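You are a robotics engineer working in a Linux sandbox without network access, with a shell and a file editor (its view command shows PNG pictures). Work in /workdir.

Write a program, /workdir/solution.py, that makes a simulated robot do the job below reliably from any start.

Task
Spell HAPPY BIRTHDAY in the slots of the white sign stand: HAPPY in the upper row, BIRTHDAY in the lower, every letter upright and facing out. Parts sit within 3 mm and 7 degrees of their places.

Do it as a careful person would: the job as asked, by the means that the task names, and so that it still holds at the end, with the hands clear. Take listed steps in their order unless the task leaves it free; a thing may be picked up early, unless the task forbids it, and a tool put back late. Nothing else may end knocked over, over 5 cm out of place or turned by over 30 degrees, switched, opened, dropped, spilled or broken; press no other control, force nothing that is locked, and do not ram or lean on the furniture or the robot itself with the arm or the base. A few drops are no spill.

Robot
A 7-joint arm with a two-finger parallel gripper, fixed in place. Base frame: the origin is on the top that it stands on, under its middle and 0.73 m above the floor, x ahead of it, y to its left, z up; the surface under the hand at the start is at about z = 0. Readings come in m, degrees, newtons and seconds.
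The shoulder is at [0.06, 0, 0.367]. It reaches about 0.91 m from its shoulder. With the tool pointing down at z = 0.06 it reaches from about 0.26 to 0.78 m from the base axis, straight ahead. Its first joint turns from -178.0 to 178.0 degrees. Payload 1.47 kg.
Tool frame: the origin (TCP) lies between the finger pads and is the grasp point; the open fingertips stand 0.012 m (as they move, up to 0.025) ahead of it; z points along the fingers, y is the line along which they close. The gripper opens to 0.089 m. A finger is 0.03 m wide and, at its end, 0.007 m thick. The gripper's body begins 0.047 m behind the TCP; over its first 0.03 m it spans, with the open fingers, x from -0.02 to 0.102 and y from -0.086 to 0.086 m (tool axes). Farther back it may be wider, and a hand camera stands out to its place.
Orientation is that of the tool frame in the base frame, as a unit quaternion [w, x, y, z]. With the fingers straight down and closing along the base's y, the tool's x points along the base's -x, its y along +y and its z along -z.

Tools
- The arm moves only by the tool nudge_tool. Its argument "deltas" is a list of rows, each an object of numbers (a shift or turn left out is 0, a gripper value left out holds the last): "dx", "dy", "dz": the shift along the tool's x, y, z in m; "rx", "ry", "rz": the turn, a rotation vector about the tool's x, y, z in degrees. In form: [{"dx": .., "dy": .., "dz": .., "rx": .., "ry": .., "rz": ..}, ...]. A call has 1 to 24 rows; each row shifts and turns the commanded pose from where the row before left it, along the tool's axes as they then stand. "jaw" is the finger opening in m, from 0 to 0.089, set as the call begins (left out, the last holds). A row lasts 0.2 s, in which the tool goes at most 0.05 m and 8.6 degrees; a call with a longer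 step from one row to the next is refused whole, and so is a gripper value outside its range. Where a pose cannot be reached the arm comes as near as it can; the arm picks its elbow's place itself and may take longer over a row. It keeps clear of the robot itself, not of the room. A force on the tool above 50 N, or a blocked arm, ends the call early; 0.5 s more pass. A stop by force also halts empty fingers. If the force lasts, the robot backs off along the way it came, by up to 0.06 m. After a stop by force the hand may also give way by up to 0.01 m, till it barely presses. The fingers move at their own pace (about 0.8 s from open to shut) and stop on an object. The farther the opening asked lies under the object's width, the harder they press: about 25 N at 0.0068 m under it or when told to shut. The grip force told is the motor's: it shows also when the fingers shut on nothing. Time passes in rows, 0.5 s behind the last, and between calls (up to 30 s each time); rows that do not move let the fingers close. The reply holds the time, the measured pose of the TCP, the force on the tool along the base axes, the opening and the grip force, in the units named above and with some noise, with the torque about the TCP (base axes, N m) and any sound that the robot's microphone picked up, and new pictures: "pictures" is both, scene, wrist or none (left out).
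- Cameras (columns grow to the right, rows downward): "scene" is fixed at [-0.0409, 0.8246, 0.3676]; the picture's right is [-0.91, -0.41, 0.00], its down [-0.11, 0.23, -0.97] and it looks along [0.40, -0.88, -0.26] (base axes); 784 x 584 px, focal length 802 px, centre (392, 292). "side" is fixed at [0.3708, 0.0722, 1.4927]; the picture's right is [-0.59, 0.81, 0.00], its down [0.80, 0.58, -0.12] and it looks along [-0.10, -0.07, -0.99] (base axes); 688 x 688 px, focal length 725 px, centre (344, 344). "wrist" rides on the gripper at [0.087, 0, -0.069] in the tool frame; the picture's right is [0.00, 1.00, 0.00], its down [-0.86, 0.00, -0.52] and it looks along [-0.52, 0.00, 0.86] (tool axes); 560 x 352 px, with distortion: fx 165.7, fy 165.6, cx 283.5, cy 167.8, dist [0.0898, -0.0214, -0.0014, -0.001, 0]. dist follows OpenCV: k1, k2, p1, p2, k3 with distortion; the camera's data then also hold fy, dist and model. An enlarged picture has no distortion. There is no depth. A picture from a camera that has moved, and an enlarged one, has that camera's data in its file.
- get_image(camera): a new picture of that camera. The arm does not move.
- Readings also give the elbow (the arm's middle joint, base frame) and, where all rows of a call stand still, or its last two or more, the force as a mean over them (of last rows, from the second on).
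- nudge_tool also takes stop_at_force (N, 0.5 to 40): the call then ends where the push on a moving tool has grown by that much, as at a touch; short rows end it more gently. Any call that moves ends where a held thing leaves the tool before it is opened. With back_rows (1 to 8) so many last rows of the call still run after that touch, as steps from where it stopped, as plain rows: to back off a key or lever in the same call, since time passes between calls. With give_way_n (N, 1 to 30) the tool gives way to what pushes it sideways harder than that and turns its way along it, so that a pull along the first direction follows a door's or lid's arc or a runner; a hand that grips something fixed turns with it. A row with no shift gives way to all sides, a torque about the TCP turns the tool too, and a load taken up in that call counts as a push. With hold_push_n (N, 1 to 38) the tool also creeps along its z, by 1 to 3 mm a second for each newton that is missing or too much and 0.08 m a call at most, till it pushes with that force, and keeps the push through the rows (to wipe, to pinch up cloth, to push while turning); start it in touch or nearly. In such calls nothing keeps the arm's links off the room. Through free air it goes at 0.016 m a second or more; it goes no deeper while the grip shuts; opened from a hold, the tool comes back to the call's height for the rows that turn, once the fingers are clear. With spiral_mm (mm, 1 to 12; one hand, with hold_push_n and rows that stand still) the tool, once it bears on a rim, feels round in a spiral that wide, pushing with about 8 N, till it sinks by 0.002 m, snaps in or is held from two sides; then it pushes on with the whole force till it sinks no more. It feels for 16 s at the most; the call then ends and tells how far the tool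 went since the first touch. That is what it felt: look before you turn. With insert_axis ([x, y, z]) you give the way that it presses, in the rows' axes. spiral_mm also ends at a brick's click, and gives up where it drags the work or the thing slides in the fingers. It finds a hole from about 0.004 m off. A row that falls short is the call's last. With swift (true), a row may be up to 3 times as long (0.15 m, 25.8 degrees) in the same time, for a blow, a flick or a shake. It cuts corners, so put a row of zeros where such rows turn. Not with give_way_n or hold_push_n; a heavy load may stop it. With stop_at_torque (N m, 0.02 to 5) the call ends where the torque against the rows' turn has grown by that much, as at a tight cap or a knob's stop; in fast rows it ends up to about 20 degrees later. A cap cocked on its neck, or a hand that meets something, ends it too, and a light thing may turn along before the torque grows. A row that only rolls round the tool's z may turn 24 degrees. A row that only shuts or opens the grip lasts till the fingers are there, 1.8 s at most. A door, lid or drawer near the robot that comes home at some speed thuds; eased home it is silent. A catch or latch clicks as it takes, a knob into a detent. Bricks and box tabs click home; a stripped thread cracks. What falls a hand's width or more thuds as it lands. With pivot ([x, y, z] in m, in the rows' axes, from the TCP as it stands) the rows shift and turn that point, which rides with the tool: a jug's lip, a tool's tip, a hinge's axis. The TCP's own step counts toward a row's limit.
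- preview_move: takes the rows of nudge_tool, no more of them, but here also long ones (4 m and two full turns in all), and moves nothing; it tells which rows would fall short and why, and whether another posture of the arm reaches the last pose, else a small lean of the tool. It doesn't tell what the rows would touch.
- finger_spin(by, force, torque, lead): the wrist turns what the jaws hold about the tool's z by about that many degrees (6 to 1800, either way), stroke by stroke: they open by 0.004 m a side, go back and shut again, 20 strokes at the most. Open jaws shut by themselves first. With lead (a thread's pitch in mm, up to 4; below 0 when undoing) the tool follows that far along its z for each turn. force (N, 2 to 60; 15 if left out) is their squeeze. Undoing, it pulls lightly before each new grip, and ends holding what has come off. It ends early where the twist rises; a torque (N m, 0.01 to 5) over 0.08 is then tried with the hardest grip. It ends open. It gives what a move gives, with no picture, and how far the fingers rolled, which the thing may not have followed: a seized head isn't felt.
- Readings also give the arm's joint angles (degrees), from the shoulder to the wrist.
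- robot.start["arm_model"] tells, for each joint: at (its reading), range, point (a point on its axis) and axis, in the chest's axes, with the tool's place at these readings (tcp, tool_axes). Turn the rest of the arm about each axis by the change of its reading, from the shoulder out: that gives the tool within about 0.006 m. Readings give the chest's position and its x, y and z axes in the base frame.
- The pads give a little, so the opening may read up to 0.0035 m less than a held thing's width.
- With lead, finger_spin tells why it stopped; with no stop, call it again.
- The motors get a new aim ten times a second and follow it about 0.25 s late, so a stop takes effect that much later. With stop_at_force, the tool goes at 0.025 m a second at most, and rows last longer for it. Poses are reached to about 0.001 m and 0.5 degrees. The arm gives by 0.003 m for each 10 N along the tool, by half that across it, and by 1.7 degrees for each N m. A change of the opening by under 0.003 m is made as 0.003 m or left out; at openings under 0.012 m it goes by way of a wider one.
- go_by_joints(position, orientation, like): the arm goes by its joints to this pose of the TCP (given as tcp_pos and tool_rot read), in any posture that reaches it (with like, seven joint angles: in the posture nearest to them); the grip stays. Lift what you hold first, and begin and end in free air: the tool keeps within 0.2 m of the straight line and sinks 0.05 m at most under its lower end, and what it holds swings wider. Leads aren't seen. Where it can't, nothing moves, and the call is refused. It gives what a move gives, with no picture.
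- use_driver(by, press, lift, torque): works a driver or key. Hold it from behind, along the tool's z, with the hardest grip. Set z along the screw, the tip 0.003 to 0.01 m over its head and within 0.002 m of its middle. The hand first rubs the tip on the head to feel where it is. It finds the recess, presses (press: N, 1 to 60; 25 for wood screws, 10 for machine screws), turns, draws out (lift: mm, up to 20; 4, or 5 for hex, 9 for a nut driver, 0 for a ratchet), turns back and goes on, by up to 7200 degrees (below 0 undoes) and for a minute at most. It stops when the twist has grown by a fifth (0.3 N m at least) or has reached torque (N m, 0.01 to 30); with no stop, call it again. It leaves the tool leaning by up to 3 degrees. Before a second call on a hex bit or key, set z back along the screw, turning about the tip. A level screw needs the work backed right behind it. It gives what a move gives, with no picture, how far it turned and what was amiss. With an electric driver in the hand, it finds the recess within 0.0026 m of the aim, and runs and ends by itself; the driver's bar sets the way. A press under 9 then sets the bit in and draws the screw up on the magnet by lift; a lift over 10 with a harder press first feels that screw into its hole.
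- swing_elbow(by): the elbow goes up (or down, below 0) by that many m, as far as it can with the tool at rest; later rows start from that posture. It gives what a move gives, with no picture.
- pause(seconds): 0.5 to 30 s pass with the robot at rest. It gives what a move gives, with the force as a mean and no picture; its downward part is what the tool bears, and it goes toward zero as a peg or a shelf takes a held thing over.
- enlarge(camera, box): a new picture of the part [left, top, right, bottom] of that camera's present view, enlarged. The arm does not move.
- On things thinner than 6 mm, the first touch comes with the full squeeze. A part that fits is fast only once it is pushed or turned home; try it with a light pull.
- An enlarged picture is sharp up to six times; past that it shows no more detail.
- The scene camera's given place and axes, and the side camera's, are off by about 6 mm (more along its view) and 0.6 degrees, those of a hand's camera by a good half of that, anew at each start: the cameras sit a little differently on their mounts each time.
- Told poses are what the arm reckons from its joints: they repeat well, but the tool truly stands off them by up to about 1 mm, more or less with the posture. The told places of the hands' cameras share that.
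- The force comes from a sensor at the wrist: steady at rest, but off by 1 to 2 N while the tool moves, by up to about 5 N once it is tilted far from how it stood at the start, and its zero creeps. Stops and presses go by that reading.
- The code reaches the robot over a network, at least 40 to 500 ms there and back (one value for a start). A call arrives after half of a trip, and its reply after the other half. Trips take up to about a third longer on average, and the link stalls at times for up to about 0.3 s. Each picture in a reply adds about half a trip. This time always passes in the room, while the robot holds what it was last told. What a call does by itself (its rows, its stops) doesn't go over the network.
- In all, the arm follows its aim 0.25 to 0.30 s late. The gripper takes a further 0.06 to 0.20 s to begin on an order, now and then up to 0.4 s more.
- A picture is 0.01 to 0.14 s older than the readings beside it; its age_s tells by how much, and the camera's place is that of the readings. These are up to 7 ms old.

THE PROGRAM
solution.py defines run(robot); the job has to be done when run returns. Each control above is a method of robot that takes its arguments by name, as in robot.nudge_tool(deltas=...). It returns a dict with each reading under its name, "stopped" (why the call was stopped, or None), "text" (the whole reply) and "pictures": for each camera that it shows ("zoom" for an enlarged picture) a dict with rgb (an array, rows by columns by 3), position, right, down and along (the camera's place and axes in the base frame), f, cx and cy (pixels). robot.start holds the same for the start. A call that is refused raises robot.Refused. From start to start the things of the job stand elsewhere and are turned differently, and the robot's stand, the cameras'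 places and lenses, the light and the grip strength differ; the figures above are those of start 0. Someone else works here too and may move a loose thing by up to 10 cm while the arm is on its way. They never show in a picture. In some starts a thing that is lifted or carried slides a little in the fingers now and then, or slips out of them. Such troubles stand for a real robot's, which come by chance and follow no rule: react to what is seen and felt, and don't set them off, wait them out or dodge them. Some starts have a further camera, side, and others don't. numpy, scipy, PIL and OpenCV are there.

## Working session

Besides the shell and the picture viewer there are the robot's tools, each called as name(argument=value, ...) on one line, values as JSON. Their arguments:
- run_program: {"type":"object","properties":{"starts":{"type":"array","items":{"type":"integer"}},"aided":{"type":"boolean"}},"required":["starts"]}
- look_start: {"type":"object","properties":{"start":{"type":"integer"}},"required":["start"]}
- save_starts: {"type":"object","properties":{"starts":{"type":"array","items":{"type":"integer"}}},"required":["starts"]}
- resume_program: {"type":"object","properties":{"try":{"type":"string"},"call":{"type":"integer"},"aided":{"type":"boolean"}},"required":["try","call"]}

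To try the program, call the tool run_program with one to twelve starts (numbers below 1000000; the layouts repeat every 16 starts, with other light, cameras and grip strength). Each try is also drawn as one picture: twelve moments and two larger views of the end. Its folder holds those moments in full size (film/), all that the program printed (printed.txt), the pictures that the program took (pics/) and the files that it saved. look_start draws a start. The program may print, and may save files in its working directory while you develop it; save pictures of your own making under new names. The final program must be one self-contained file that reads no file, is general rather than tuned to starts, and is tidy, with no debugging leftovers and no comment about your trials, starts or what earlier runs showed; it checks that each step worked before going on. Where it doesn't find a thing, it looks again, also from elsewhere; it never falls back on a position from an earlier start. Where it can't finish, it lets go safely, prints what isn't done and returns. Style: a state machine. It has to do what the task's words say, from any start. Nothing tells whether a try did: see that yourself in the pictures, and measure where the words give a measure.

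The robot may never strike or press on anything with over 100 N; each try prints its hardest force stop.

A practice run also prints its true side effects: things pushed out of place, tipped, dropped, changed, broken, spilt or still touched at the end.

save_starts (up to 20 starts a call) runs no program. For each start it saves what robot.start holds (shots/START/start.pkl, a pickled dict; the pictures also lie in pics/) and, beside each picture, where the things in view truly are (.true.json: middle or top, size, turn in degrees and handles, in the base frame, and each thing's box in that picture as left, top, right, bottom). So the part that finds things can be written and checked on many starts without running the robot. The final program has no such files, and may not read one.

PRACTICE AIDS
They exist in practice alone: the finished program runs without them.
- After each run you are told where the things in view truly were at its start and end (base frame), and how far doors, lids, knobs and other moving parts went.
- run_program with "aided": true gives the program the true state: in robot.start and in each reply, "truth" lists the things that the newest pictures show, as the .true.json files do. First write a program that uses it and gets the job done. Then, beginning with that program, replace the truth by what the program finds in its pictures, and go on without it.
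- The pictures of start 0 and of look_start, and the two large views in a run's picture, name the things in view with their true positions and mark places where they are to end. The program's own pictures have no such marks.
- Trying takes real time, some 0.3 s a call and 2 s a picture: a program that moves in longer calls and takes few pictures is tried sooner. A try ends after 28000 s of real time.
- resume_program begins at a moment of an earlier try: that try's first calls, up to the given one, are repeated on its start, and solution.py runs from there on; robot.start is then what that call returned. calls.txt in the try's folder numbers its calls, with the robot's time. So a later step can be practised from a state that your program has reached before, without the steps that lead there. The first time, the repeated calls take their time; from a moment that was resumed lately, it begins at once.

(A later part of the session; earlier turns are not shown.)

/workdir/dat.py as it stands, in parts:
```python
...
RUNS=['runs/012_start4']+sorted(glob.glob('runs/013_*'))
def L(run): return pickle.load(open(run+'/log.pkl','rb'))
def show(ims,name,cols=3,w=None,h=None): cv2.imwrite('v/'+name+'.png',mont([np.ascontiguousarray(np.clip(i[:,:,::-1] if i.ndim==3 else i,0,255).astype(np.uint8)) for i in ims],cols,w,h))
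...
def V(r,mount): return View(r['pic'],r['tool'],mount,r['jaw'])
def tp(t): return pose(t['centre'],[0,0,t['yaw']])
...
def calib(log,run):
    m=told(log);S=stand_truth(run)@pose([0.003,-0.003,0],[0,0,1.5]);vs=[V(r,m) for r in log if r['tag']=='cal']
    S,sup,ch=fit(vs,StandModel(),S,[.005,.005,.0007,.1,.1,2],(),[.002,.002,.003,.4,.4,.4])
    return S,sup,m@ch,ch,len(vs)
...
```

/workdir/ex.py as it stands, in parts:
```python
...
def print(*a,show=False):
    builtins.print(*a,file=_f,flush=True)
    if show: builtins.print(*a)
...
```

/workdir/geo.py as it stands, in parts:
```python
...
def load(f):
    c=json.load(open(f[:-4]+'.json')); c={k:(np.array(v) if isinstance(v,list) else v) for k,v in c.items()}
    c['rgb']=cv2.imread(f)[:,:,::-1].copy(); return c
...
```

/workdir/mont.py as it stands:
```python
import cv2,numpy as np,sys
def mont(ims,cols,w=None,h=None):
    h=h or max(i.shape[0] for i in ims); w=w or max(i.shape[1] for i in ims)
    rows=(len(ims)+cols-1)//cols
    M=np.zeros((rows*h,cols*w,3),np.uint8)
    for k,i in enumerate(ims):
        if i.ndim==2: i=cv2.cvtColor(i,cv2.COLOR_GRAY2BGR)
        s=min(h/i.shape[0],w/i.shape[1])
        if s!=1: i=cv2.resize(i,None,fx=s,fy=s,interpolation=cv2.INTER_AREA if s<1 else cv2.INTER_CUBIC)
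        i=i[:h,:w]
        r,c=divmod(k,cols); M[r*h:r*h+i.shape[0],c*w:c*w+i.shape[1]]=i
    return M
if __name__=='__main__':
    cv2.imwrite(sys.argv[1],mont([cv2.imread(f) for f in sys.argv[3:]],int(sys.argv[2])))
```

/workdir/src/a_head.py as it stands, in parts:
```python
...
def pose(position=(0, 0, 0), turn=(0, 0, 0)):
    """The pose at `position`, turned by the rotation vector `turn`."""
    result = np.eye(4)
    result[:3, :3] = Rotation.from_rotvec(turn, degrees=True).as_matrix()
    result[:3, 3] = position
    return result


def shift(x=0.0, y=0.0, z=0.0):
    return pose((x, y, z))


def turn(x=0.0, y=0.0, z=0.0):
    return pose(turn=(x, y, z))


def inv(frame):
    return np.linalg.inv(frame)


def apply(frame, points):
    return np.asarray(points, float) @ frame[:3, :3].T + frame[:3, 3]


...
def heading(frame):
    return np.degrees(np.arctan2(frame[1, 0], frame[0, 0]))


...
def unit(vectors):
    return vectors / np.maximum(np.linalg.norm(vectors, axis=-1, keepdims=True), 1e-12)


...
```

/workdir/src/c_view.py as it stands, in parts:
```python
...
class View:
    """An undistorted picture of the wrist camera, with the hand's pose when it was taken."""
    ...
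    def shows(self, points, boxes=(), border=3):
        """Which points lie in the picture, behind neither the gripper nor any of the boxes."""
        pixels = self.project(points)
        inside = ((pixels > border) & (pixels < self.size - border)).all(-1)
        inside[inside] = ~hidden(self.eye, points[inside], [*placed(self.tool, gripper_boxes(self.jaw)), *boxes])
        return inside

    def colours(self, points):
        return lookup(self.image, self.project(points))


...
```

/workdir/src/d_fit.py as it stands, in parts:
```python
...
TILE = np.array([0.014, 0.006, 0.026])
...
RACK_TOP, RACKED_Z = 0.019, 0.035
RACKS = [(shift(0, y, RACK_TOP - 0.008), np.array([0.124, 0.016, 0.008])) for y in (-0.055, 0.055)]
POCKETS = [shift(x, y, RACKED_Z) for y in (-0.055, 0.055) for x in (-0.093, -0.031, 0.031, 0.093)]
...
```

View /workdir/v/a.png

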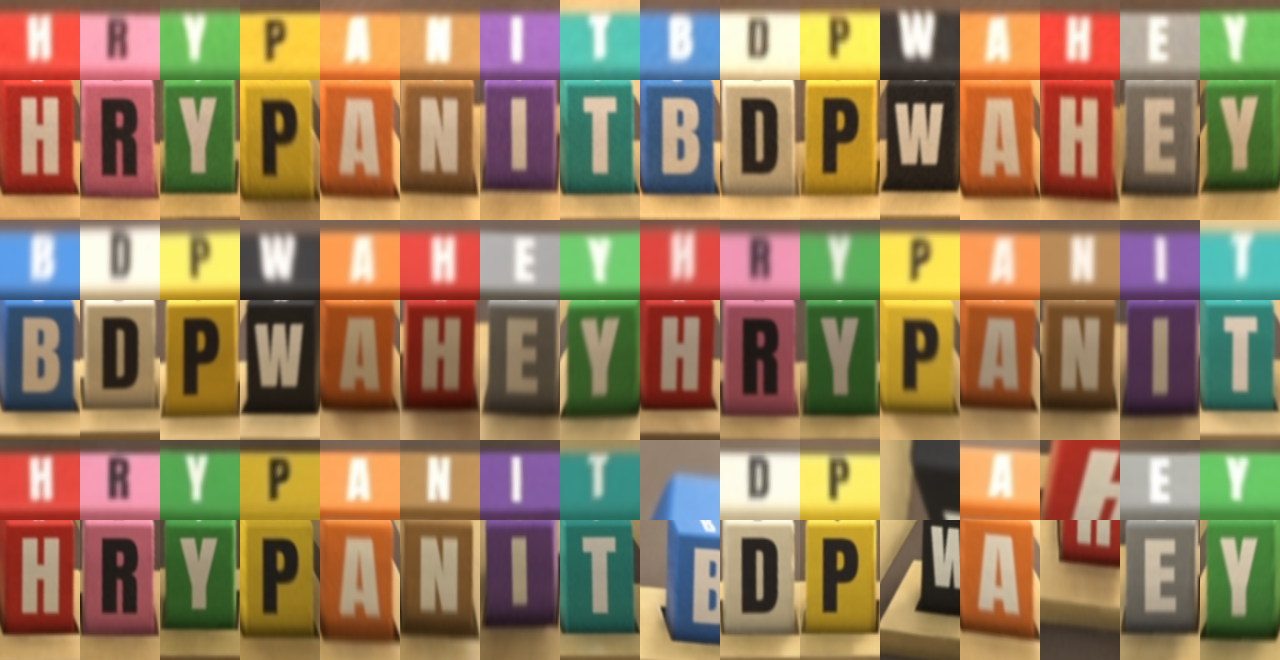

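```bash
cd /workdir && cat > src/d_read.py <<'E'


# ---------------------------------------------------------------- reading letters

# The strokes of the capitals, as runs of points "xy" on a grid of 0 to 4 across and 0 to 8 down.
STROKES = {
    "A": "08 20 48, 16 36", "B": "34 43 41 30 00 08 38 47 45 34 04", "C": "42 41 30 10 01 07 18 38 47 46",
    "D": "00 08 38 47 41 30 00", "E": "40 00 08 48, 04 34", "F": "40 00 08, 04 34",
    "G": "42 41 30 10 01 07 18 48 44 34", "H": "00 08, 40 48, 04 44", "I": "20 28", "J": "40 47 38 18 07",
    "K": "00 08, 40 14 48", "L": "00 08 48", "M": "08 00 25 40 48", "N": "08 00 48 40",
    "O": "10 01 07 18 38 47 41 30 10", "P": "08 00 30 41 43 34 04", "Q": "48 26 38 47 41 30 10 01 07 18 38",
    "R": "08 00 30 41 43 34 04, 24 48", "S": "41 30 10 01 02 46 47 38 18 07", "T": "00 40, 20 28",
    "U": "00 07 18 38 47 40", "V": "00 28 40", "W": "00 18 22 38 40", "X": "00 48, 40 08",
    "Y": "00 24 40, 24 28", "Z": "00 40 08 48"}
# Where a tile bears its letter: a frame with x to the right, y down and z into the face, and the letter's height.
PRINTS = [(shift(0, -TILE[1], 0.004) @ turn(x=-90), 0.030), (shift(z=TILE[2]) @ turn(x=180), 0.0095)]
# The turns that leave a tile's shape as it was.
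SYMMETRIES = [np.eye(4), turn(z=180), turn(x=180), turn(y=180)]
GLYPH_HEIGHT = 40


def glyph(strokes, width):
    """A bold, narrow capital with a small margin."""
    fine = np.zeros((176, 112), np.float32)
    for run in strokes.split(","):
        points = np.array([[int(point[0]) - 2, int(point[1]) - 4] for point in run.split()]) * [width, 17] + [56, 88]
        cv2.polylines(fine, [points.astype(np.int32)], False, 1, 5)
    fine = cv2.dilate(fine, np.ones((20, 23), np.uint8))
    return cv2.GaussianBlur(cv2.resize(fine, None, fx=0.25, fy=0.25, interpolation=cv2.INTER_AREA), (0, 0), 0.9)


GLYPHS = {letter: [glyph(strokes, width) for width in (12, 14, 16)] for letter, strokes in STROKES.items()}


def read_print(views, frame, height, boxes):
    """For each letter, how strongly the sharpest view speaks for (above 0) or against it being at this place."""
    down, across = np.meshgrid(np.arange(-24.5, 25), np.arange(-16.5, 17), indexing="ij")
    points = apply(frame, np.stack([across, down, 0 * down], -1) * height / GLYPH_HEIGHT)
    best, sharpness = None, 0
    for view in views:
        eye = apply(inv(frame), view.eye)
        facing = -unit(eye)[2]
        pixels = view.focal * height * facing / np.linalg.norm(eye)
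        if facing > 0.3 and pixels > sharpness and view.shows(points[5:-5:3, 5:-5:3], boxes).mean() > 0.9:
            best, sharpness = view, pixels
    if best is None:
        return np.zeros(len(GLYPHS))
    patch = best.colours(points)
    ground = np.median(np.concatenate([patch[6:-6, :4], patch[6:-6, -4:]], 1), axis=(0, 1))
    ink = np.linalg.norm(patch - ground, axis=-1).astype(np.float32)
    inked = min(ink[6:-6, 6:-6].std() / (6 + 0.06 * np.linalg.norm(ground)), 1)
    alike = np.array([max(cv2.matchTemplate(ink, shape, cv2.TM_CCOEFF_NORMED).max() for shape in shapes)
                      for shapes in GLYPHS.values()])
    return (alike * inked - 0.5) * min(sharpness / 40, 1)


def read_tile(views, frame, boxes, turns=SYMMETRIES):
    """For each letter: how well it suits the tile at this pose, and the pose with the front and top that it implies."""
    scores = np.array([sum(read_print(views, frame @ flip @ place, height, boxes) for place, height in PRINTS)
                       for flip in turns])
    return {letter: (column.max(), frame @ turns[column.argmax()]) for letter, column in zip(GLYPHS, scores.T)}
E
python3 - <<'E'
from dat import *
D=pickle.load(open('/tmp/inv.pkl','rb'));res={}
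t0=time.time()
for ri,row in enumerate(D):
    s=''
    for use,F,b,t in row:
        vs=[]
        for d in use:
            v=View.__new__(View);v.__dict__=d;v.image=v.image.astype(np.float32);vs.append(v)
        R=read_tile(vs,F,b,SYMMETRIES[:2]);o=sorted(R,key=lambda k:-R[k][0]);ok=abs(heading(inv(tp(t))@R[o[0]][1]))<90
        s+=' %s%s%.2f>%s%.2f'%(o[0],'' if ok else '!',R[o[0]][0],o[1],R[o[0]][0]-R[o[1]][0])
    print(s)
print(time.time()-t0)
log=L(RUNS[7]);S,sup,m,ch,n=calib(log,RUNS[7]);r=[r for r in log if r['tag']=='boardall'][0];v=V(r,m)
B=pose([0.351-0.025,0.239,0],[0,0,-91]);ims=[]
for z in(0.019,0.004):
    X,Y=np.meshgrid(np.arange(-.16,.16,.0005),np.arange(.19,-.14,-.0005));ims.append(v.colours(apply(B,np.stack([X,Y,X*0+z],-1))))
show(ims,'a',2)
E
```

```text
 H0.49>M0.02 B0.42>R0.01 Y0.62>V0.08 P0.39>F0.12 A0.29>R0.04 N0.43>M0.03 I0.38>T0.10 T0.62>Y0.10 B0.53>G0.04 D0.57>O0.00 P0.61>F0.21 N0.18>M0.01 A0.31>N0.04 H0.43>M0.01 E0.44>F0.01 Y0.38>V0.04
 H0.56>M0.01 B0.53>R0.00 Y0.64>V0.06 P0.39>F0.12 A0.32>N0.02 N0.46>M0.02 I0.50>T0.12 T0.60>Y0.08 B0.57>G0.05 D0.57>O0.01 P0.61>F0.21 N0.19>W0.01 A0.33>N0.04 M0.43>N0.00 E0.35>F0.01 Y0.42>V0.04
 B0.56>G0.05 O0.53>D0.02 P0.62>F0.19 W0.20>N0.00 A0.33>N0.03 N0.44>M0.00 T0.28>E0.01 Y0.42>V0.02 N0.54>M0.00 B0.54>R0.01 Y0.64>V0.04 P0.40>F0.14 A0.32>N0.02 N0.47>M0.03 I0.51>T0.12 T0.60>Y0.09
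 H0.52>M0.01 B0.52>R0.01 Y0.62>V0.08 P0.43>F0.14 A0.30>N0.04 N0.44>M0.02 I0.46>T0.11 T0.63>Y0.10 J0.12>A0.03 D0.53>O0.01 P0.57>F0.19 L!-0.00>K0.04 A0.28>N0.01 J!-0.06>U0.02 F0.35>E0.00 Y0.43>V0.03
 M0.49>N0.00 R0.50>B0.00 Y0.64>V0.06 P0.41>F0.16 A0.30>M0.03 N0.42>M0.01 I0.48>T0.12 T0.62>Y0.09 B0.56>G0.05 O0.57>D0.01 P0.62>F0.19 N0.21>W0.00 A0.32>N0.03 N0.43>M0.00 E0.36>F0.00 Y0.43>V0.04
 H0.51>M0.00 R0.52>B0.00 Y0.62>V0.04 P0.40>F0.12 A0.33>N0.04 N0.47>M0.02 I0.49>T0.11 T0.62>Y0.09 B0.55>G0.05 O0.57>D0.01 P0.61>F0.19 N0.21>W0.01 A0.33>N0.03 N0.42>M0.00 E0.36>F0.01 Y0.44>V0.03
 B0.54>G0.05 O0.57>D0.01 P0.58>F0.17 N0.19>W0.00 A0.32>N0.03 M0.44>N0.00 E0.34>F0.02 Y0.41>V0.01
 H0.57>M0.03 B0.54>R0.01 Y0.64>V0.07 P0.41>F0.13 A0.32>R0.03 N0.48>M0.03 I0.51>T0.12 T0.60>Y0.10 B0.56>G0.05 D0.58>O0.01 P0.60>F0.21 N0.18>W0.01 A0.32>N0.03 H0.44>M0.00 E0.35>F0.02 Y0.43>V0.05
 H0.52>M0.00 B0.53>R0.01 Y0.65>V0.06 P0.41>F0.13 A0.32>N0.03 N0.46>M0.02 I0.48>T0.12 T0.62>Y0.09 B0.52>G0.05 O0.58>D0.01 P0.62>F0.19 W0.19>N0.00 A0.31>N0.03 M0.44>N0.00 E0.44>F0.00 Y0.41>V0.02
10.932271003723145
```

View /workdir/v/a.png

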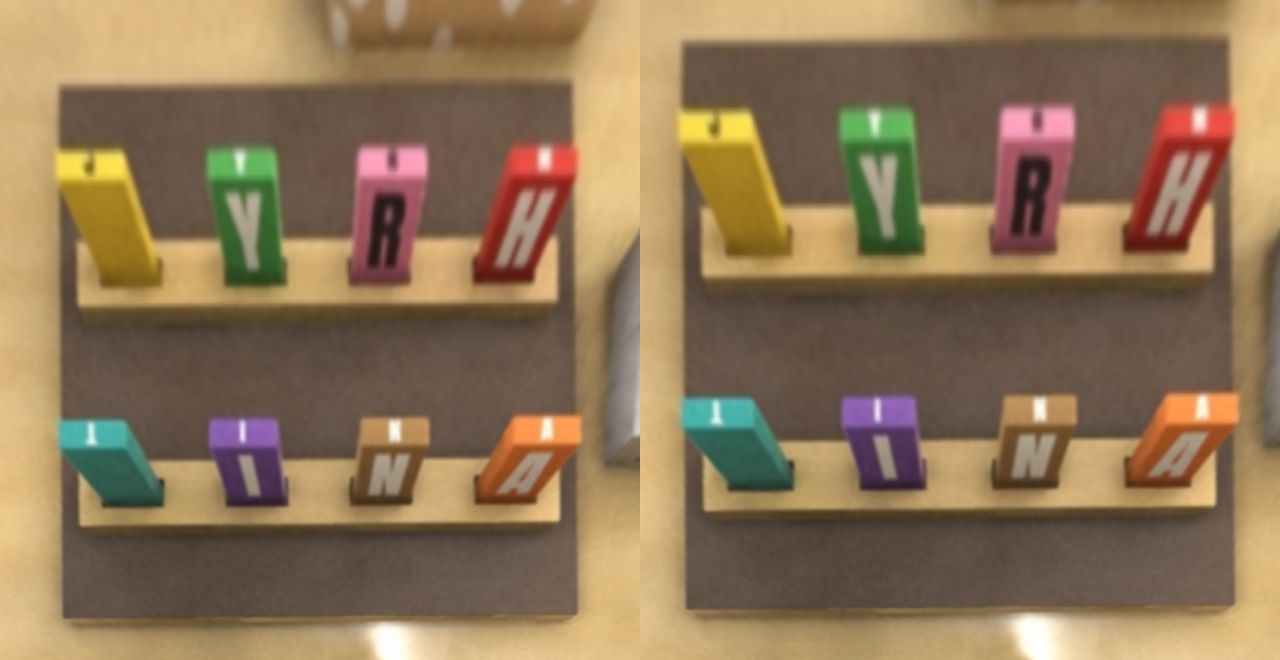

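```bash
cd /workdir && cat > /tmp/t4.py <<'E'
from dat import *
D=pickle.load(open('/tmp/inv.pkl','rb'));acc={}
for ri in(0,1,4,5,7,8):
    row=D[ri]
    for (use,F,b,t),ch in zip(row,'HRYPANITBDPWAHEY'):
        vs=[]
        for d in use:
            v=View.__new__(View);v.__dict__=d;v.image=v.image.astype(np.float32);vs.append(v)
        F=F if abs(heading(inv(tp(t))@F))<90 else F@turn(z=180)
        v=max(vs,key=lambda v:-unit(apply(inv(F),v.eye))[1]*v.focal/np.linalg.norm(v.eye-F[:3,3]))
        down,across=np.meshgrid(np.arange(-99.5,100),np.arange(-67.5,68),indexing='ij')
        p=v.colours(apply(F@PRINTS[0][0],np.stack([across,down,0*down],-1)*0.03/160));g=np.median(np.concatenate([p[24:-24,:12],p[24:-24,-12:]],1),axis=(0,1));ink=np.linalg.norm(p-g,axis=-1);ink/=np.percentile(ink,90)
        n,lab,st,ce=cv2.connectedComponentsWithStats((ink>.5).astype(np.uint8));k=1+st[1:,4].argmax();x,y,w,h=st[k,:4]
        acc.setdefault(ch,[]).append((cv2.warpAffine(ink.astype(np.float32),np.array([[1,0,68-x-w/2],[0,1,100-y-h/2]]),(136,200)),(x+w/2-68,y+h/2-100,w,h)))
ims=[];gs=[]
for ch,a in acc.items():
    print(ch,np.median([x[1] for x in a],0),end=';');M=np.median([x[0] for x in a],0);G=cv2.resize(GLYPHS[ch][1],None,fx=4,fy=4,interpolation=cv2.INTER_CUBIC);G=np.pad(G,((100-G.shape[0]//2,)*2,(68-G.shape[1]//2,)*2))
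    ims.append(np.concatenate([np.stack([M,M,M],-1),np.stack([M,G,G],-1)])*230)
show(ims,'a',6,200,300)
E
python3 - < /tmp/t4.py
```

```text
H [ -0.75  -9.25  81.   163.5 ];R [ -0.25  -5.75  76.   163.5 ];Y [ -3.  -11.5  79.  159. ];P [  1.75  -7.25  76.   160.  ];A [ -0.5  -11.25  81.5  161.  ];N [ -1.25 -11.5   80.   159.5 ];I [ -2.75 -13.75  33.5  153.5 ];T [ -0.25 -10.75  71.   163.  ];B [  2.   -9.5  79.  161. ];D [  0.25  -8.75  77.5  159.  ];W [ -1.75 -11.   101.5  132.  ];E [  0.25 -12.25  66.5  157.  ];
```

View /workdir/v/a.png

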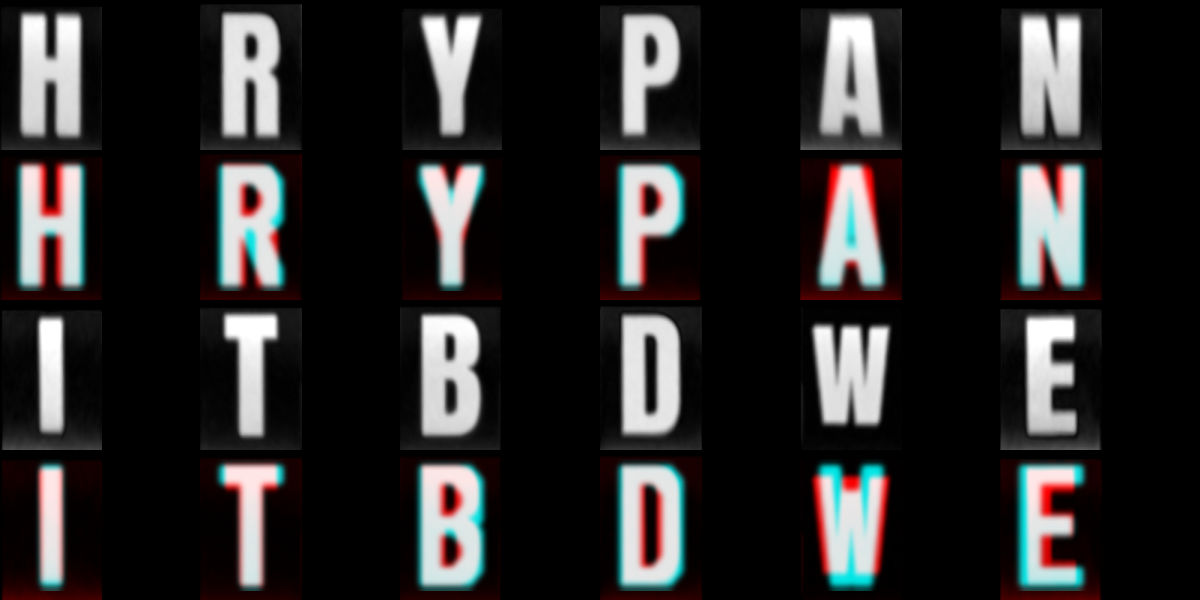

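```bash
cd /workdir && python3 - <<'E'
s=open('src/d_read.py').read()
i=s.index('# The strokes');j=s.index('# Where a tile bears')
s=s[:i]+'''# The strokes of the capitals, as runs of points "xy" on a grid from 0 to 8, y down.
STROKES = {
    "A": "08 20 60 88, 16 76", "B": "54 83 81 50 00 08 58 87 85 54 04", "C": "82 81 50 30 01 07 38 58 87 86",
    "D": "00 08 58 87 81 50 00", "E": "70 10 18 78, 14 74", "F": "70 10 18, 14 74",
    "G": "82 81 50 30 01 07 38 88 84 64", "H": "00 08, 80 88, 04 84", "I": "40 48", "J": "80 87 58 38 07",
    "K": "00 08, 80 34 88", "L": "10 18 78", "M": "08 00 46 80 88", "N": "08 00 88 80",
    "O": "30 01 07 38 58 87 81 50 30", "P": "08 00 50 81 83 54 04", "Q": "89 58 87 81 50 30 01 07 38 58",
    "R": "08 00 50 81 83 54 04, 54 85 88", "S": "81 50 30 01 02 86 87 58 38 07", "T": "00 80, 40 48",
    "U": "00 07 38 58 87 80", "V": "00 48 80", "W": "00 28 41 68 80", "X": "00 88, 80 08",
    "Y": "00 45 80, 45 48", "Z": "00 80 08 88"}
'''+s[j:]
s=s.replace("shift(0, -TILE[1], 0.004)","shift(0, -TILE[1], 0.0055)")
i=s.index('def glyph');j=s.index('def read_print')
s=s[:i]+'''def details(ink):
    """A picture of ink without its finest grain and its broad shading."""
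    return cv2.GaussianBlur(ink, (0, 0), 0.5) - 0.7 * cv2.GaussianBlur(ink, (0, 0), 3)


def glyph(strokes, size):
    """A bold, narrow capital with a small margin."""
    fine = np.zeros((184, 112), np.float32)
    for run in strokes.split(","):
        points = (np.array([[int(digit) for digit in point] for point in run.split()]) - 4) * size + [56, 92]
        cv2.polylines(fine, [np.rint(points).astype(np.int32)], False, 1, 7)
    fine = cv2.dilate(fine, np.ones((19, 25), np.uint8))
    return details(cv2.GaussianBlur(cv2.resize(fine, None, fx=0.25, fy=0.25, interpolation=cv2.INTER_AREA),
                                    (0, 0), 0.7))


GLYPHS = {letter: [glyph(strokes, size) for size in ([(9, 13)] if letter in "MW" else [(5.4, 16.7), (6.1, 16.7)])]
          for letter, strokes in STROKES.items()}


'''+s[j:]
s=s.replace("np.arange(-24.5, 25), np.arange(-16.5, 17)","np.arange(-25.5, 26), np.arange(-16.5, 17)")
s=s.replace("    alike = np.array([max(cv2.matchTemplate(ink,","    ink = details(ink)\n    alike = np.array([max(cv2.matchTemplate(ink,")
open('src/d_read.py','w').write(s)
s=open('src/d_fit.py').read()
s=s.replace("RACKS = [(shift(0, y, RACK_TOP - 0.008), np.array([0.124, 0.016, 0.008]))","RACKS = [(shift(0, y, RACK_TOP - 0.005), np.array([0.12, 0.016, 0.005]))")
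open('src/d_fit.py','w').write(s)
E
cat > /tmp/t5.py <<'E'
from dat import *
D=pickle.load(open('/tmp/inv.pkl','rb'));res={}
t0=time.time()
for ri,row in enumerate(D):
    s=''
    for use,F,b,t in row:
        vs=[]
        for d in use:
            v=View.__new__(View);v.__dict__=d;v.image=v.image.astype(np.float32);vs.append(v)
        R=read_tile(vs,F,b,SYMMETRIES[:2]);o=sorted(R,key=lambda k:-R[k][0]);ok=abs(heading(inv(tp(t))@R[o[0]][1]))<90
        s+=' %s%s%d>%s%d'%(o[0],'' if ok else '!',100*R[o[0]][0],o[1],100*(R[o[0]][0]-R[o[1]][0]))
    print(s)
print(time.time()-t0)
E
python3 - < /tmp/t5.py
```

```text
 H47>R4 R37>H2 Y51>V16 P33>F9 A29>O10 N35>H4 L31>I1 T57>I18 B48>D1 D53>O3 P54>F16 W31>N34 A34>O12 H43>R5 E47>F4 Y32>V7
 H57>R6 R50>H5 Y58>V14 P34>F12 A35>R10 N42>H6 I46>L11 T55>Y17 B53>D2 D53>O3 P55>F14 W34>N35 A36>R12 H43>R5 E39>F4 Y37>V6
 B53>D1 O49>D0 P53>F15 W35>N31 A36>O11 H42>R4 E37>F4 Y38>V6 H54>R5 R52>H4 Y58>V11 P33>F11 A32>O9 N43>H6 I48>T17 T56>I17
 H53>R8 R50>H4 Y52>V16 P38>F11 A31>R11 N37>H3 I40>L10 T58>I17 I-2>T0 D50>O3 P51>F14 L!-5>K0 A32>O10 Z!-10>M3 E37>F3 Y38>V9
 H51>R6 R47>H5 Y56>V14 P33>F10 A33>O10 N33>H2 I43>T17 T56>I17 B52>D1 D53>O1 P54>F13 W33>N29 A36>O12 H42>R3 E38>F3 Y38>V9
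 H52>R5 R50>H5 Y55>V12 P34>F9 A36>O12 N42>H3 I46>L13 T57>I18 B50>D1 D53>O1 P53>F14 W34>N30 A37>O12 H45>R4 E40>F4 Y39>V7
 B52>D2 D53>O1 P49>F12 W32>N28 A34>O10 H43>R5 E38>F4 Y37>V6
 H56>R7 R51>H5 Y56>V16 P36>F10 A34>O12 N42>H4 I46>L10 T55>I18 B50>D1 D55>O4 P53>F16 W31>N34 A36>O13 H43>R4 E37>F4 Y36>V9
 H53>R6 R52>H5 Y59>V14 P35>F11 A34>O11 N40>H4 I44>L10 T58>I19 B50>D2 D53>O1 P54>F13 W35>N31 A36>O12 H44>R4 E43>F2 Y36>V6
8.154906034469604
```

```bash
cd /workdir && ls && wc -l src/*.py && cat src/a_head.py src/b_kin.py
```

```text
dat.py
ex.py
ex2.py
ex_common.py
fitgeo.py
geo.py
kin.py
mont.py
pics
runs
shots
solution.py
sph.py
src
start0
summ.py
t_plan.py
t_plan2.py
v
   72 src/a_head.py
  195 src/b_kin.py
  110 src/c_view.py
  263 src/d_fit.py
   69 src/d_read.py
   82 src/e_arm.py
  791 total
"""Spell HAPPY BIRTHDAY in the sign stand with the letter tiles from the two boards.

All lengths are in metres and all angles in degrees. A pose is a 4 x 4 matrix in the base frame.
The frames of tile, board and stand have z up, x along the reading direction and the front at -y.
"""
import itertools

import cv2
import numpy as np
from scipy.ndimage import gaussian_filter1d
from scipy.spatial.transform import Rotation

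# ---------------------------------------------------------------- poses


def pose(position=(0, 0, 0), turn=(0, 0, 0)):
    """The pose at `position`, turned by the rotation vector `turn`."""
    result = np.eye(4)
    result[:3, :3] = Rotation.from_rotvec(turn, degrees=True).as_matrix()
    result[:3, 3] = position
    return result


def shift(x=0.0, y=0.0, z=0.0):
    return pose((x, y, z))


def turn(x=0.0, y=0.0, z=0.0):
    return pose(turn=(x, y, z))


def inv(frame):
    return np.linalg.inv(frame)


def apply(frame, points):
    return np.asarray(points, float) @ frame[:3, :3].T + frame[:3, 3]


def rotation_of(frame):
    return Rotation.from_matrix(frame[:3, :3]).as_rotvec(degrees=True)


def heading(frame):
    return np.degrees(np.arctan2(frame[1, 0], frame[0, 0]))


def lean(frame):
    """How far the frame's z is from pointing up."""
    return np.degrees(np.arccos(np.clip(frame[2, 2], -1, 1)))


def apart(one, other):
    """Distance and angle between two poses."""
    step = inv(one) @ other
    return np.linalg.norm(step[:3, 3]), np.linalg.norm(rotation_of(step))


def at_height(frame, z):
    return shift(z=z - frame[2, 3]) @ frame


def unit(vectors):
    return vectors / np.maximum(np.linalg.norm(vectors, axis=-1, keepdims=True), 1e-12)


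def corners(half):
    return np.array(list(itertools.product((-1, 1), repeat=3))) * half


DOWN = turn(x=180)


# ---------------------------------------------------------------- arm kinematics

SHOULDER = np.array([0.06, 0.0, 0.367])
UPPER_ARM = np.array([0.0525, 0.0, 0.293])
FOREARM = np.array([-0.0775, 0.0, 0.3426])
HAND = np.array([-0.076, 0.0, 0.247])
TOOL_AT_ZERO = np.diag([-1.0, -1.0, 1.0])
LIMITS = np.array([[-175, 175], [-116, 118], [-175, 175], [28, 181], [-175, 175], [-95, 178], [-175, 175.0]])
LIMIT_COMFORT = np.array([15, 15, 15, 8, 12, 15, 15.0])

# Balls (link, centre, radius) that roughly fill the robot. Link 0 is the fixed part, link 7 the tool.
INNER_BALLS = [(0, (0, 0, -0.24), 0.055), (0, (0, 0, -0.17), 0.048), (0, (0, 0, -0.1), 0.048),
               (1, (0, 0, 0), 0.052), (2, (0, 0.06, 0), 0.052), (2, (0, 0.095, 0), 0.05),
               (2, (0, 0.075, 0.07), 0.05), (2, (0, 0.02, 0.13), 0.048)]
OUTER_BALLS = [(5, (0, -0.04, -0.11), 0.03), (5, (0, -0.075, -0.05), 0.028), (5, (0, -0.06, 0), 0.04),
               (6, (0, 0, 0), 0.04), (6, (-0.076, 0, 0), 0.045), (6, (-0.076, 0, 0.07), 0.042),
               (7, (0, 0, -0.09), 0.045), (7, (0.085, 0, -0.07), 0.025)]
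ELBOW_BALLS = [(2, (0, 0.075, 0.07), 0.05), (2, (0, 0, 0.19), 0.05), (3, (0, 0, 0), 0.06),
               (4, (0, -0.08, 0), 0.05), (4, (-0.06, -0.05, 0.07), 0.05)]
MAST, MAST_RADIUS = np.array([-0.095, 0.165]), 0.03
HAND_EXTREMES = np.array([(0, 0, 0.055), (0.1, 0, -0.05), (0, 0.06, 0), (0, -0.06, 0)])
CLEAR_Z = 0.128
TURNING_ARM = (-13.0, 0.0, 136.0)
VIA_SPREAD = np.array([15, 20, 15, 20, 20, 20, 10.0])


def about(axis, degrees):
    """A stack of rotation matrices about the y (1) or z (2) axis."""
    cos, sin = np.cos(np.radians(degrees)), np.sin(np.radians(degrees))
    i, j = (axis + 1) % 3, (axis + 2) % 3
    result = np.zeros(cos.shape + (3, 3))
    result[..., axis, axis] = 1
    result[..., i, i], result[..., j, j], result[..., i, j], result[..., j, i] = cos, cos, -sin, sin
    return result


def links(joints):
    """Origins and axes of the links 0 to 7 for a stack of postures."""
    origins = [np.tile(SHOULDER, (len(joints), 1))]
    axes = [np.tile(np.eye(3), (len(joints), 1, 1))]
    for i in range(7):
        axes.append(axes[-1] @ about(1 if i % 2 else 2, joints[:, i]))
        offset = {2: UPPER_ARM, 4: FOREARM, 6: HAND}.get(i, np.zeros(3))
        origins.append(origins[-1] + axes[-1 if i == 2 else -2] @ offset)
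    axes[7] = axes[7] @ TOOL_AT_ZERO
    return origins, axes


def postures(tool, spacing=3.0):
    """The postures that put the tool at a pose, one for each branch and sampled angle of the last joint."""
    plain = np.degrees(np.arctan2(tool[1, 3], tool[0, 3] - SHOULDER[0])) - heading(tool)
    q7 = plain + np.arange(0, 360, spacing)
    hand = tool[:3, :3] @ TOOL_AT_ZERO @ about(2, -q7)
    wrist = tool[:3, 3] - SHOULDER - hand @ HAND
    upper, fore = np.linalg.norm(UPPER_ARM), np.linalg.norm(FOREARM)
    straight = np.arctan2(UPPER_ARM[0], UPPER_ARM[2]) - np.arctan2(FOREARM[0], FOREARM[2])
    found = []
    with np.errstate(invalid="ignore"):
        q4 = np.degrees(straight + np.arccos(((wrist ** 2).sum(1) - upper ** 2 - fore ** 2) / (2 * upper * fore)))
        in_forearm = about(1, -q4) @ UPPER_ARM + FOREARM
        in_hand = np.einsum("nji,nj->ni", hand, wrist)
        roll = np.degrees(np.arcsin(-in_hand[:, 1] / in_forearm[:, 0]))
        for q5, sign in itertools.product((roll, 180 - roll), (1, -1)):
            q6 = np.degrees(np.arctan2(in_forearm[:, 0] * np.cos(np.radians(q5)), in_forearm[:, 2])
                            - np.arctan2(in_hand[:, 0], in_hand[:, 2]))
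            arm = hand @ about(1, -q6) @ about(2, -q5) @ about(1, -q4)
            q1 = np.degrees(np.arctan2(sign * arm[:, 1, 2], sign * arm[:, 0, 2]))
            q2 = np.degrees(sign * np.arccos(np.clip(arm[:, 2, 2], -1, 1)))
            q3 = np.degrees(np.arctan2(sign * arm[:, 2, 1], -sign * arm[:, 2, 0]))
            found.append(np.stack([q1, q2, q3, q4, q5, q6, q7], 1))
    found = np.concatenate(found)
    middle = LIMITS.mean(1)
    found = (found[np.isfinite(found).all(1)] - middle + 180) % 360 - 180 + middle
    return found[((found > LIMITS[:, 0] + 2) & (found < LIMITS[:, 1] - 2)).all(1)]


def body_gap(origins, axes):
    """The narrowest gap between the hand and the robot's own body, or between the elbow and the mast."""
    def placed(balls):
        return (np.stack([origins[k] + axes[k] @ np.array(centre, float) for k, centre, _ in balls], 1),
                np.array([radius for _, _, radius in balls]))

    (inner, inner_r), (outer, outer_r), (elbow, elbow_r) = map(placed, (INNER_BALLS, OUTER_BALLS, ELBOW_BALLS))
    gap = (np.linalg.norm(inner[:, :, None] - outer[:, None], axis=-1) - inner_r[:, None] - outer_r).min((1, 2))
    return np.minimum(gap, (np.linalg.norm(elbow[..., :2] - MAST, axis=-1) - elbow_r - MAST_RADIUS).min(1))


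def strain(joints):
    """How awkward postures are: near a joint's end, near the robot's own body, or with the elbow swung out."""
    origins, axes = links(joints)
    margin = np.minimum(joints - LIMITS[:, 0], LIMITS[:, 1] - joints)
    swing = np.degrees(np.arcsin(np.minimum(np.abs(axes[4][:, 2, 1]), 1)))
    return (150 * (np.maximum(1 - margin / LIMIT_COMFORT, 0) ** 2).sum(1) + 1000 * (margin < 1).any(1)
            + 150 * np.maximum(1 - body_gap(origins, axes) / 0.06, 0) ** 2 + 1000 * (origins[3][:, 2] < 0.3)
            + swing + 0.25 * np.abs(joints[:, 4]) + 0.15 * np.abs(joints[:, 2]))


def follow(joints, target):
    """Predict a straight move from each posture: the end postures and the worst strain on the way."""
    origins, axes = links(joints)
    start, start_axes = origins[7], axes[7]
    swing = Rotation.from_matrix(target[:3, :3] @ start_axes[0].T).as_rotvec()
    length = max(np.linalg.norm(target[:3, 3] - start[0]), 0.3 * np.linalg.norm(swing), 1e-3)
    steps = int(np.ceil(length / 0.005))
    worst = np.zeros(len(joints))
    for share in np.arange(1, steps + 1) / steps:
        aim = start + (target[:3, 3] - start) * share
        aim_axes = Rotation.from_rotvec(swing * share).as_matrix() @ start_axes
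        before = joints
        for _ in range(3):
            origins, axes = links(joints)
            spins = np.stack([axes[i + 1][:, :, 1 if i % 2 else 2] for i in range(7)], 1)
            arms = origins[7][:, None] - np.stack(origins[1:], 1)
            jacobian = np.concatenate([np.cross(spins, arms), spins], 2)
            error = np.concatenate([aim - origins[7], 0.5 * np.cross(axes[7], aim_axes, axis=1).sum(2)], 1)
            square = jacobian.transpose(0, 2, 1) @ jacobian + 1e-6 * np.eye(6)
            joints = joints + np.degrees(jacobian @ np.linalg.solve(square, error[..., None]))[..., 0]
        degrees_per_mm = np.abs(joints - before).max(1) * steps / length / 1000
        short = np.linalg.norm(error[:, :3], axis=1) > 0.002
        worst = np.maximum(worst, strain(joints) + 25 * degrees_per_mm + 1000 * short)
    return joints, worst


def plan(path):
    """Postures for a path's first pose from which straight moves reach the others: (costs, postures), best first."""
    if any(len(postures(tool, 6.0)) == 0 for tool in path[1:]):
        return np.zeros(0), np.zeros((0, 7))
    first = postures(path[0])
    if len(first) == 0:
        return np.zeros(0), first
    cost = strain(first)
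    keep = np.argsort(cost)[:120]
    first, cost, joints = first[keep], cost[keep], first[keep]
    for tool in path[1:]:
        joints, worst = follow(joints, tool)
        cost = np.maximum(cost, worst)
    order = [i for i in np.argsort(cost) if cost[i] < 1000]
    return cost[order], first[order]


def path_cost(path):
    costs, _ = plan(path)
    return costs[0] if len(costs) else np.inf


def tool_at(joints):
    origins, axes = links(joints[None])
    result = shift(*origins[7][0])
    result[:3, :3] = axes[7][0]
    return result


def room(joints):
    """For each posture: the height of the lowest point of the hand and a held tile, and the gap to the body."""
    origins, axes = links(joints)
    return (origins[7][:, None, 2] + axes[7][:, 2] @ HAND_EXTREMES.T).min(1), body_gap(origins, axes)


def route(start, end):
    """Postures through which a move by the joints stays high and clear of the body, or None."""
    heights, gaps = room(np.array([start, end]))
    floor, least_gap = min(CLEAR_Z, heights.min() - 0.003), min(0.03, gaps.min() - 0.003)

    def free(ways):
        height, gap = room(ways.reshape(-1, 7))
        return ((height > floor) & (gap > least_gap)).reshape(ways.shape[:-1]).all(0)

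    if free(np.linspace(start, end, 30)):
        return [end]
    dice = np.random.default_rng(0)
    stops = start + dice.uniform(0, 1, (400, 1)) * (end - start) + dice.normal(0, 1, (400, 7)) * VIA_SPREAD
    stops = np.clip(stops, LIMITS[:, 0] + 8, LIMITS[:, 1] - 8)
    stops = stops[free(np.linspace(start, stops, 20)) & free(np.linspace(stops, end, 20))]
    if len(stops) == 0:
        return None
    detour = np.linalg.norm(stops - start, axis=1) + np.linalg.norm(stops - end, axis=1)
    return [stops[np.argmin(detour + 0.1 * strain(stops))], end]


def turning_stops(start, end):
    """Postures in which the wrist is straightened and turned over, high above the table."""
    sweep = end[4] - start[4]
    if abs(sweep) < 70:
        return []
    places = links(np.array([start, end]))[0][7] - SHOULDER
    arm = [np.degrees(np.arctan2(places[:, 1], places[:, 0])).mean(), *TURNING_ARM]
    roll = np.clip(end[6], max(-165, -165 - sweep), min(165, 165 - sweep))
    return [np.array([*arm, start[4], 0, roll + sweep]), np.array([*arm, end[4], 0, roll])]


def bow(start, end):
    """How far the tool leaves the straight line in a move by the joints."""
    first, middle, last = links(np.linspace(start, end, 3))[0][7]
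    return np.linalg.norm(middle - (first + last) / 2)
```

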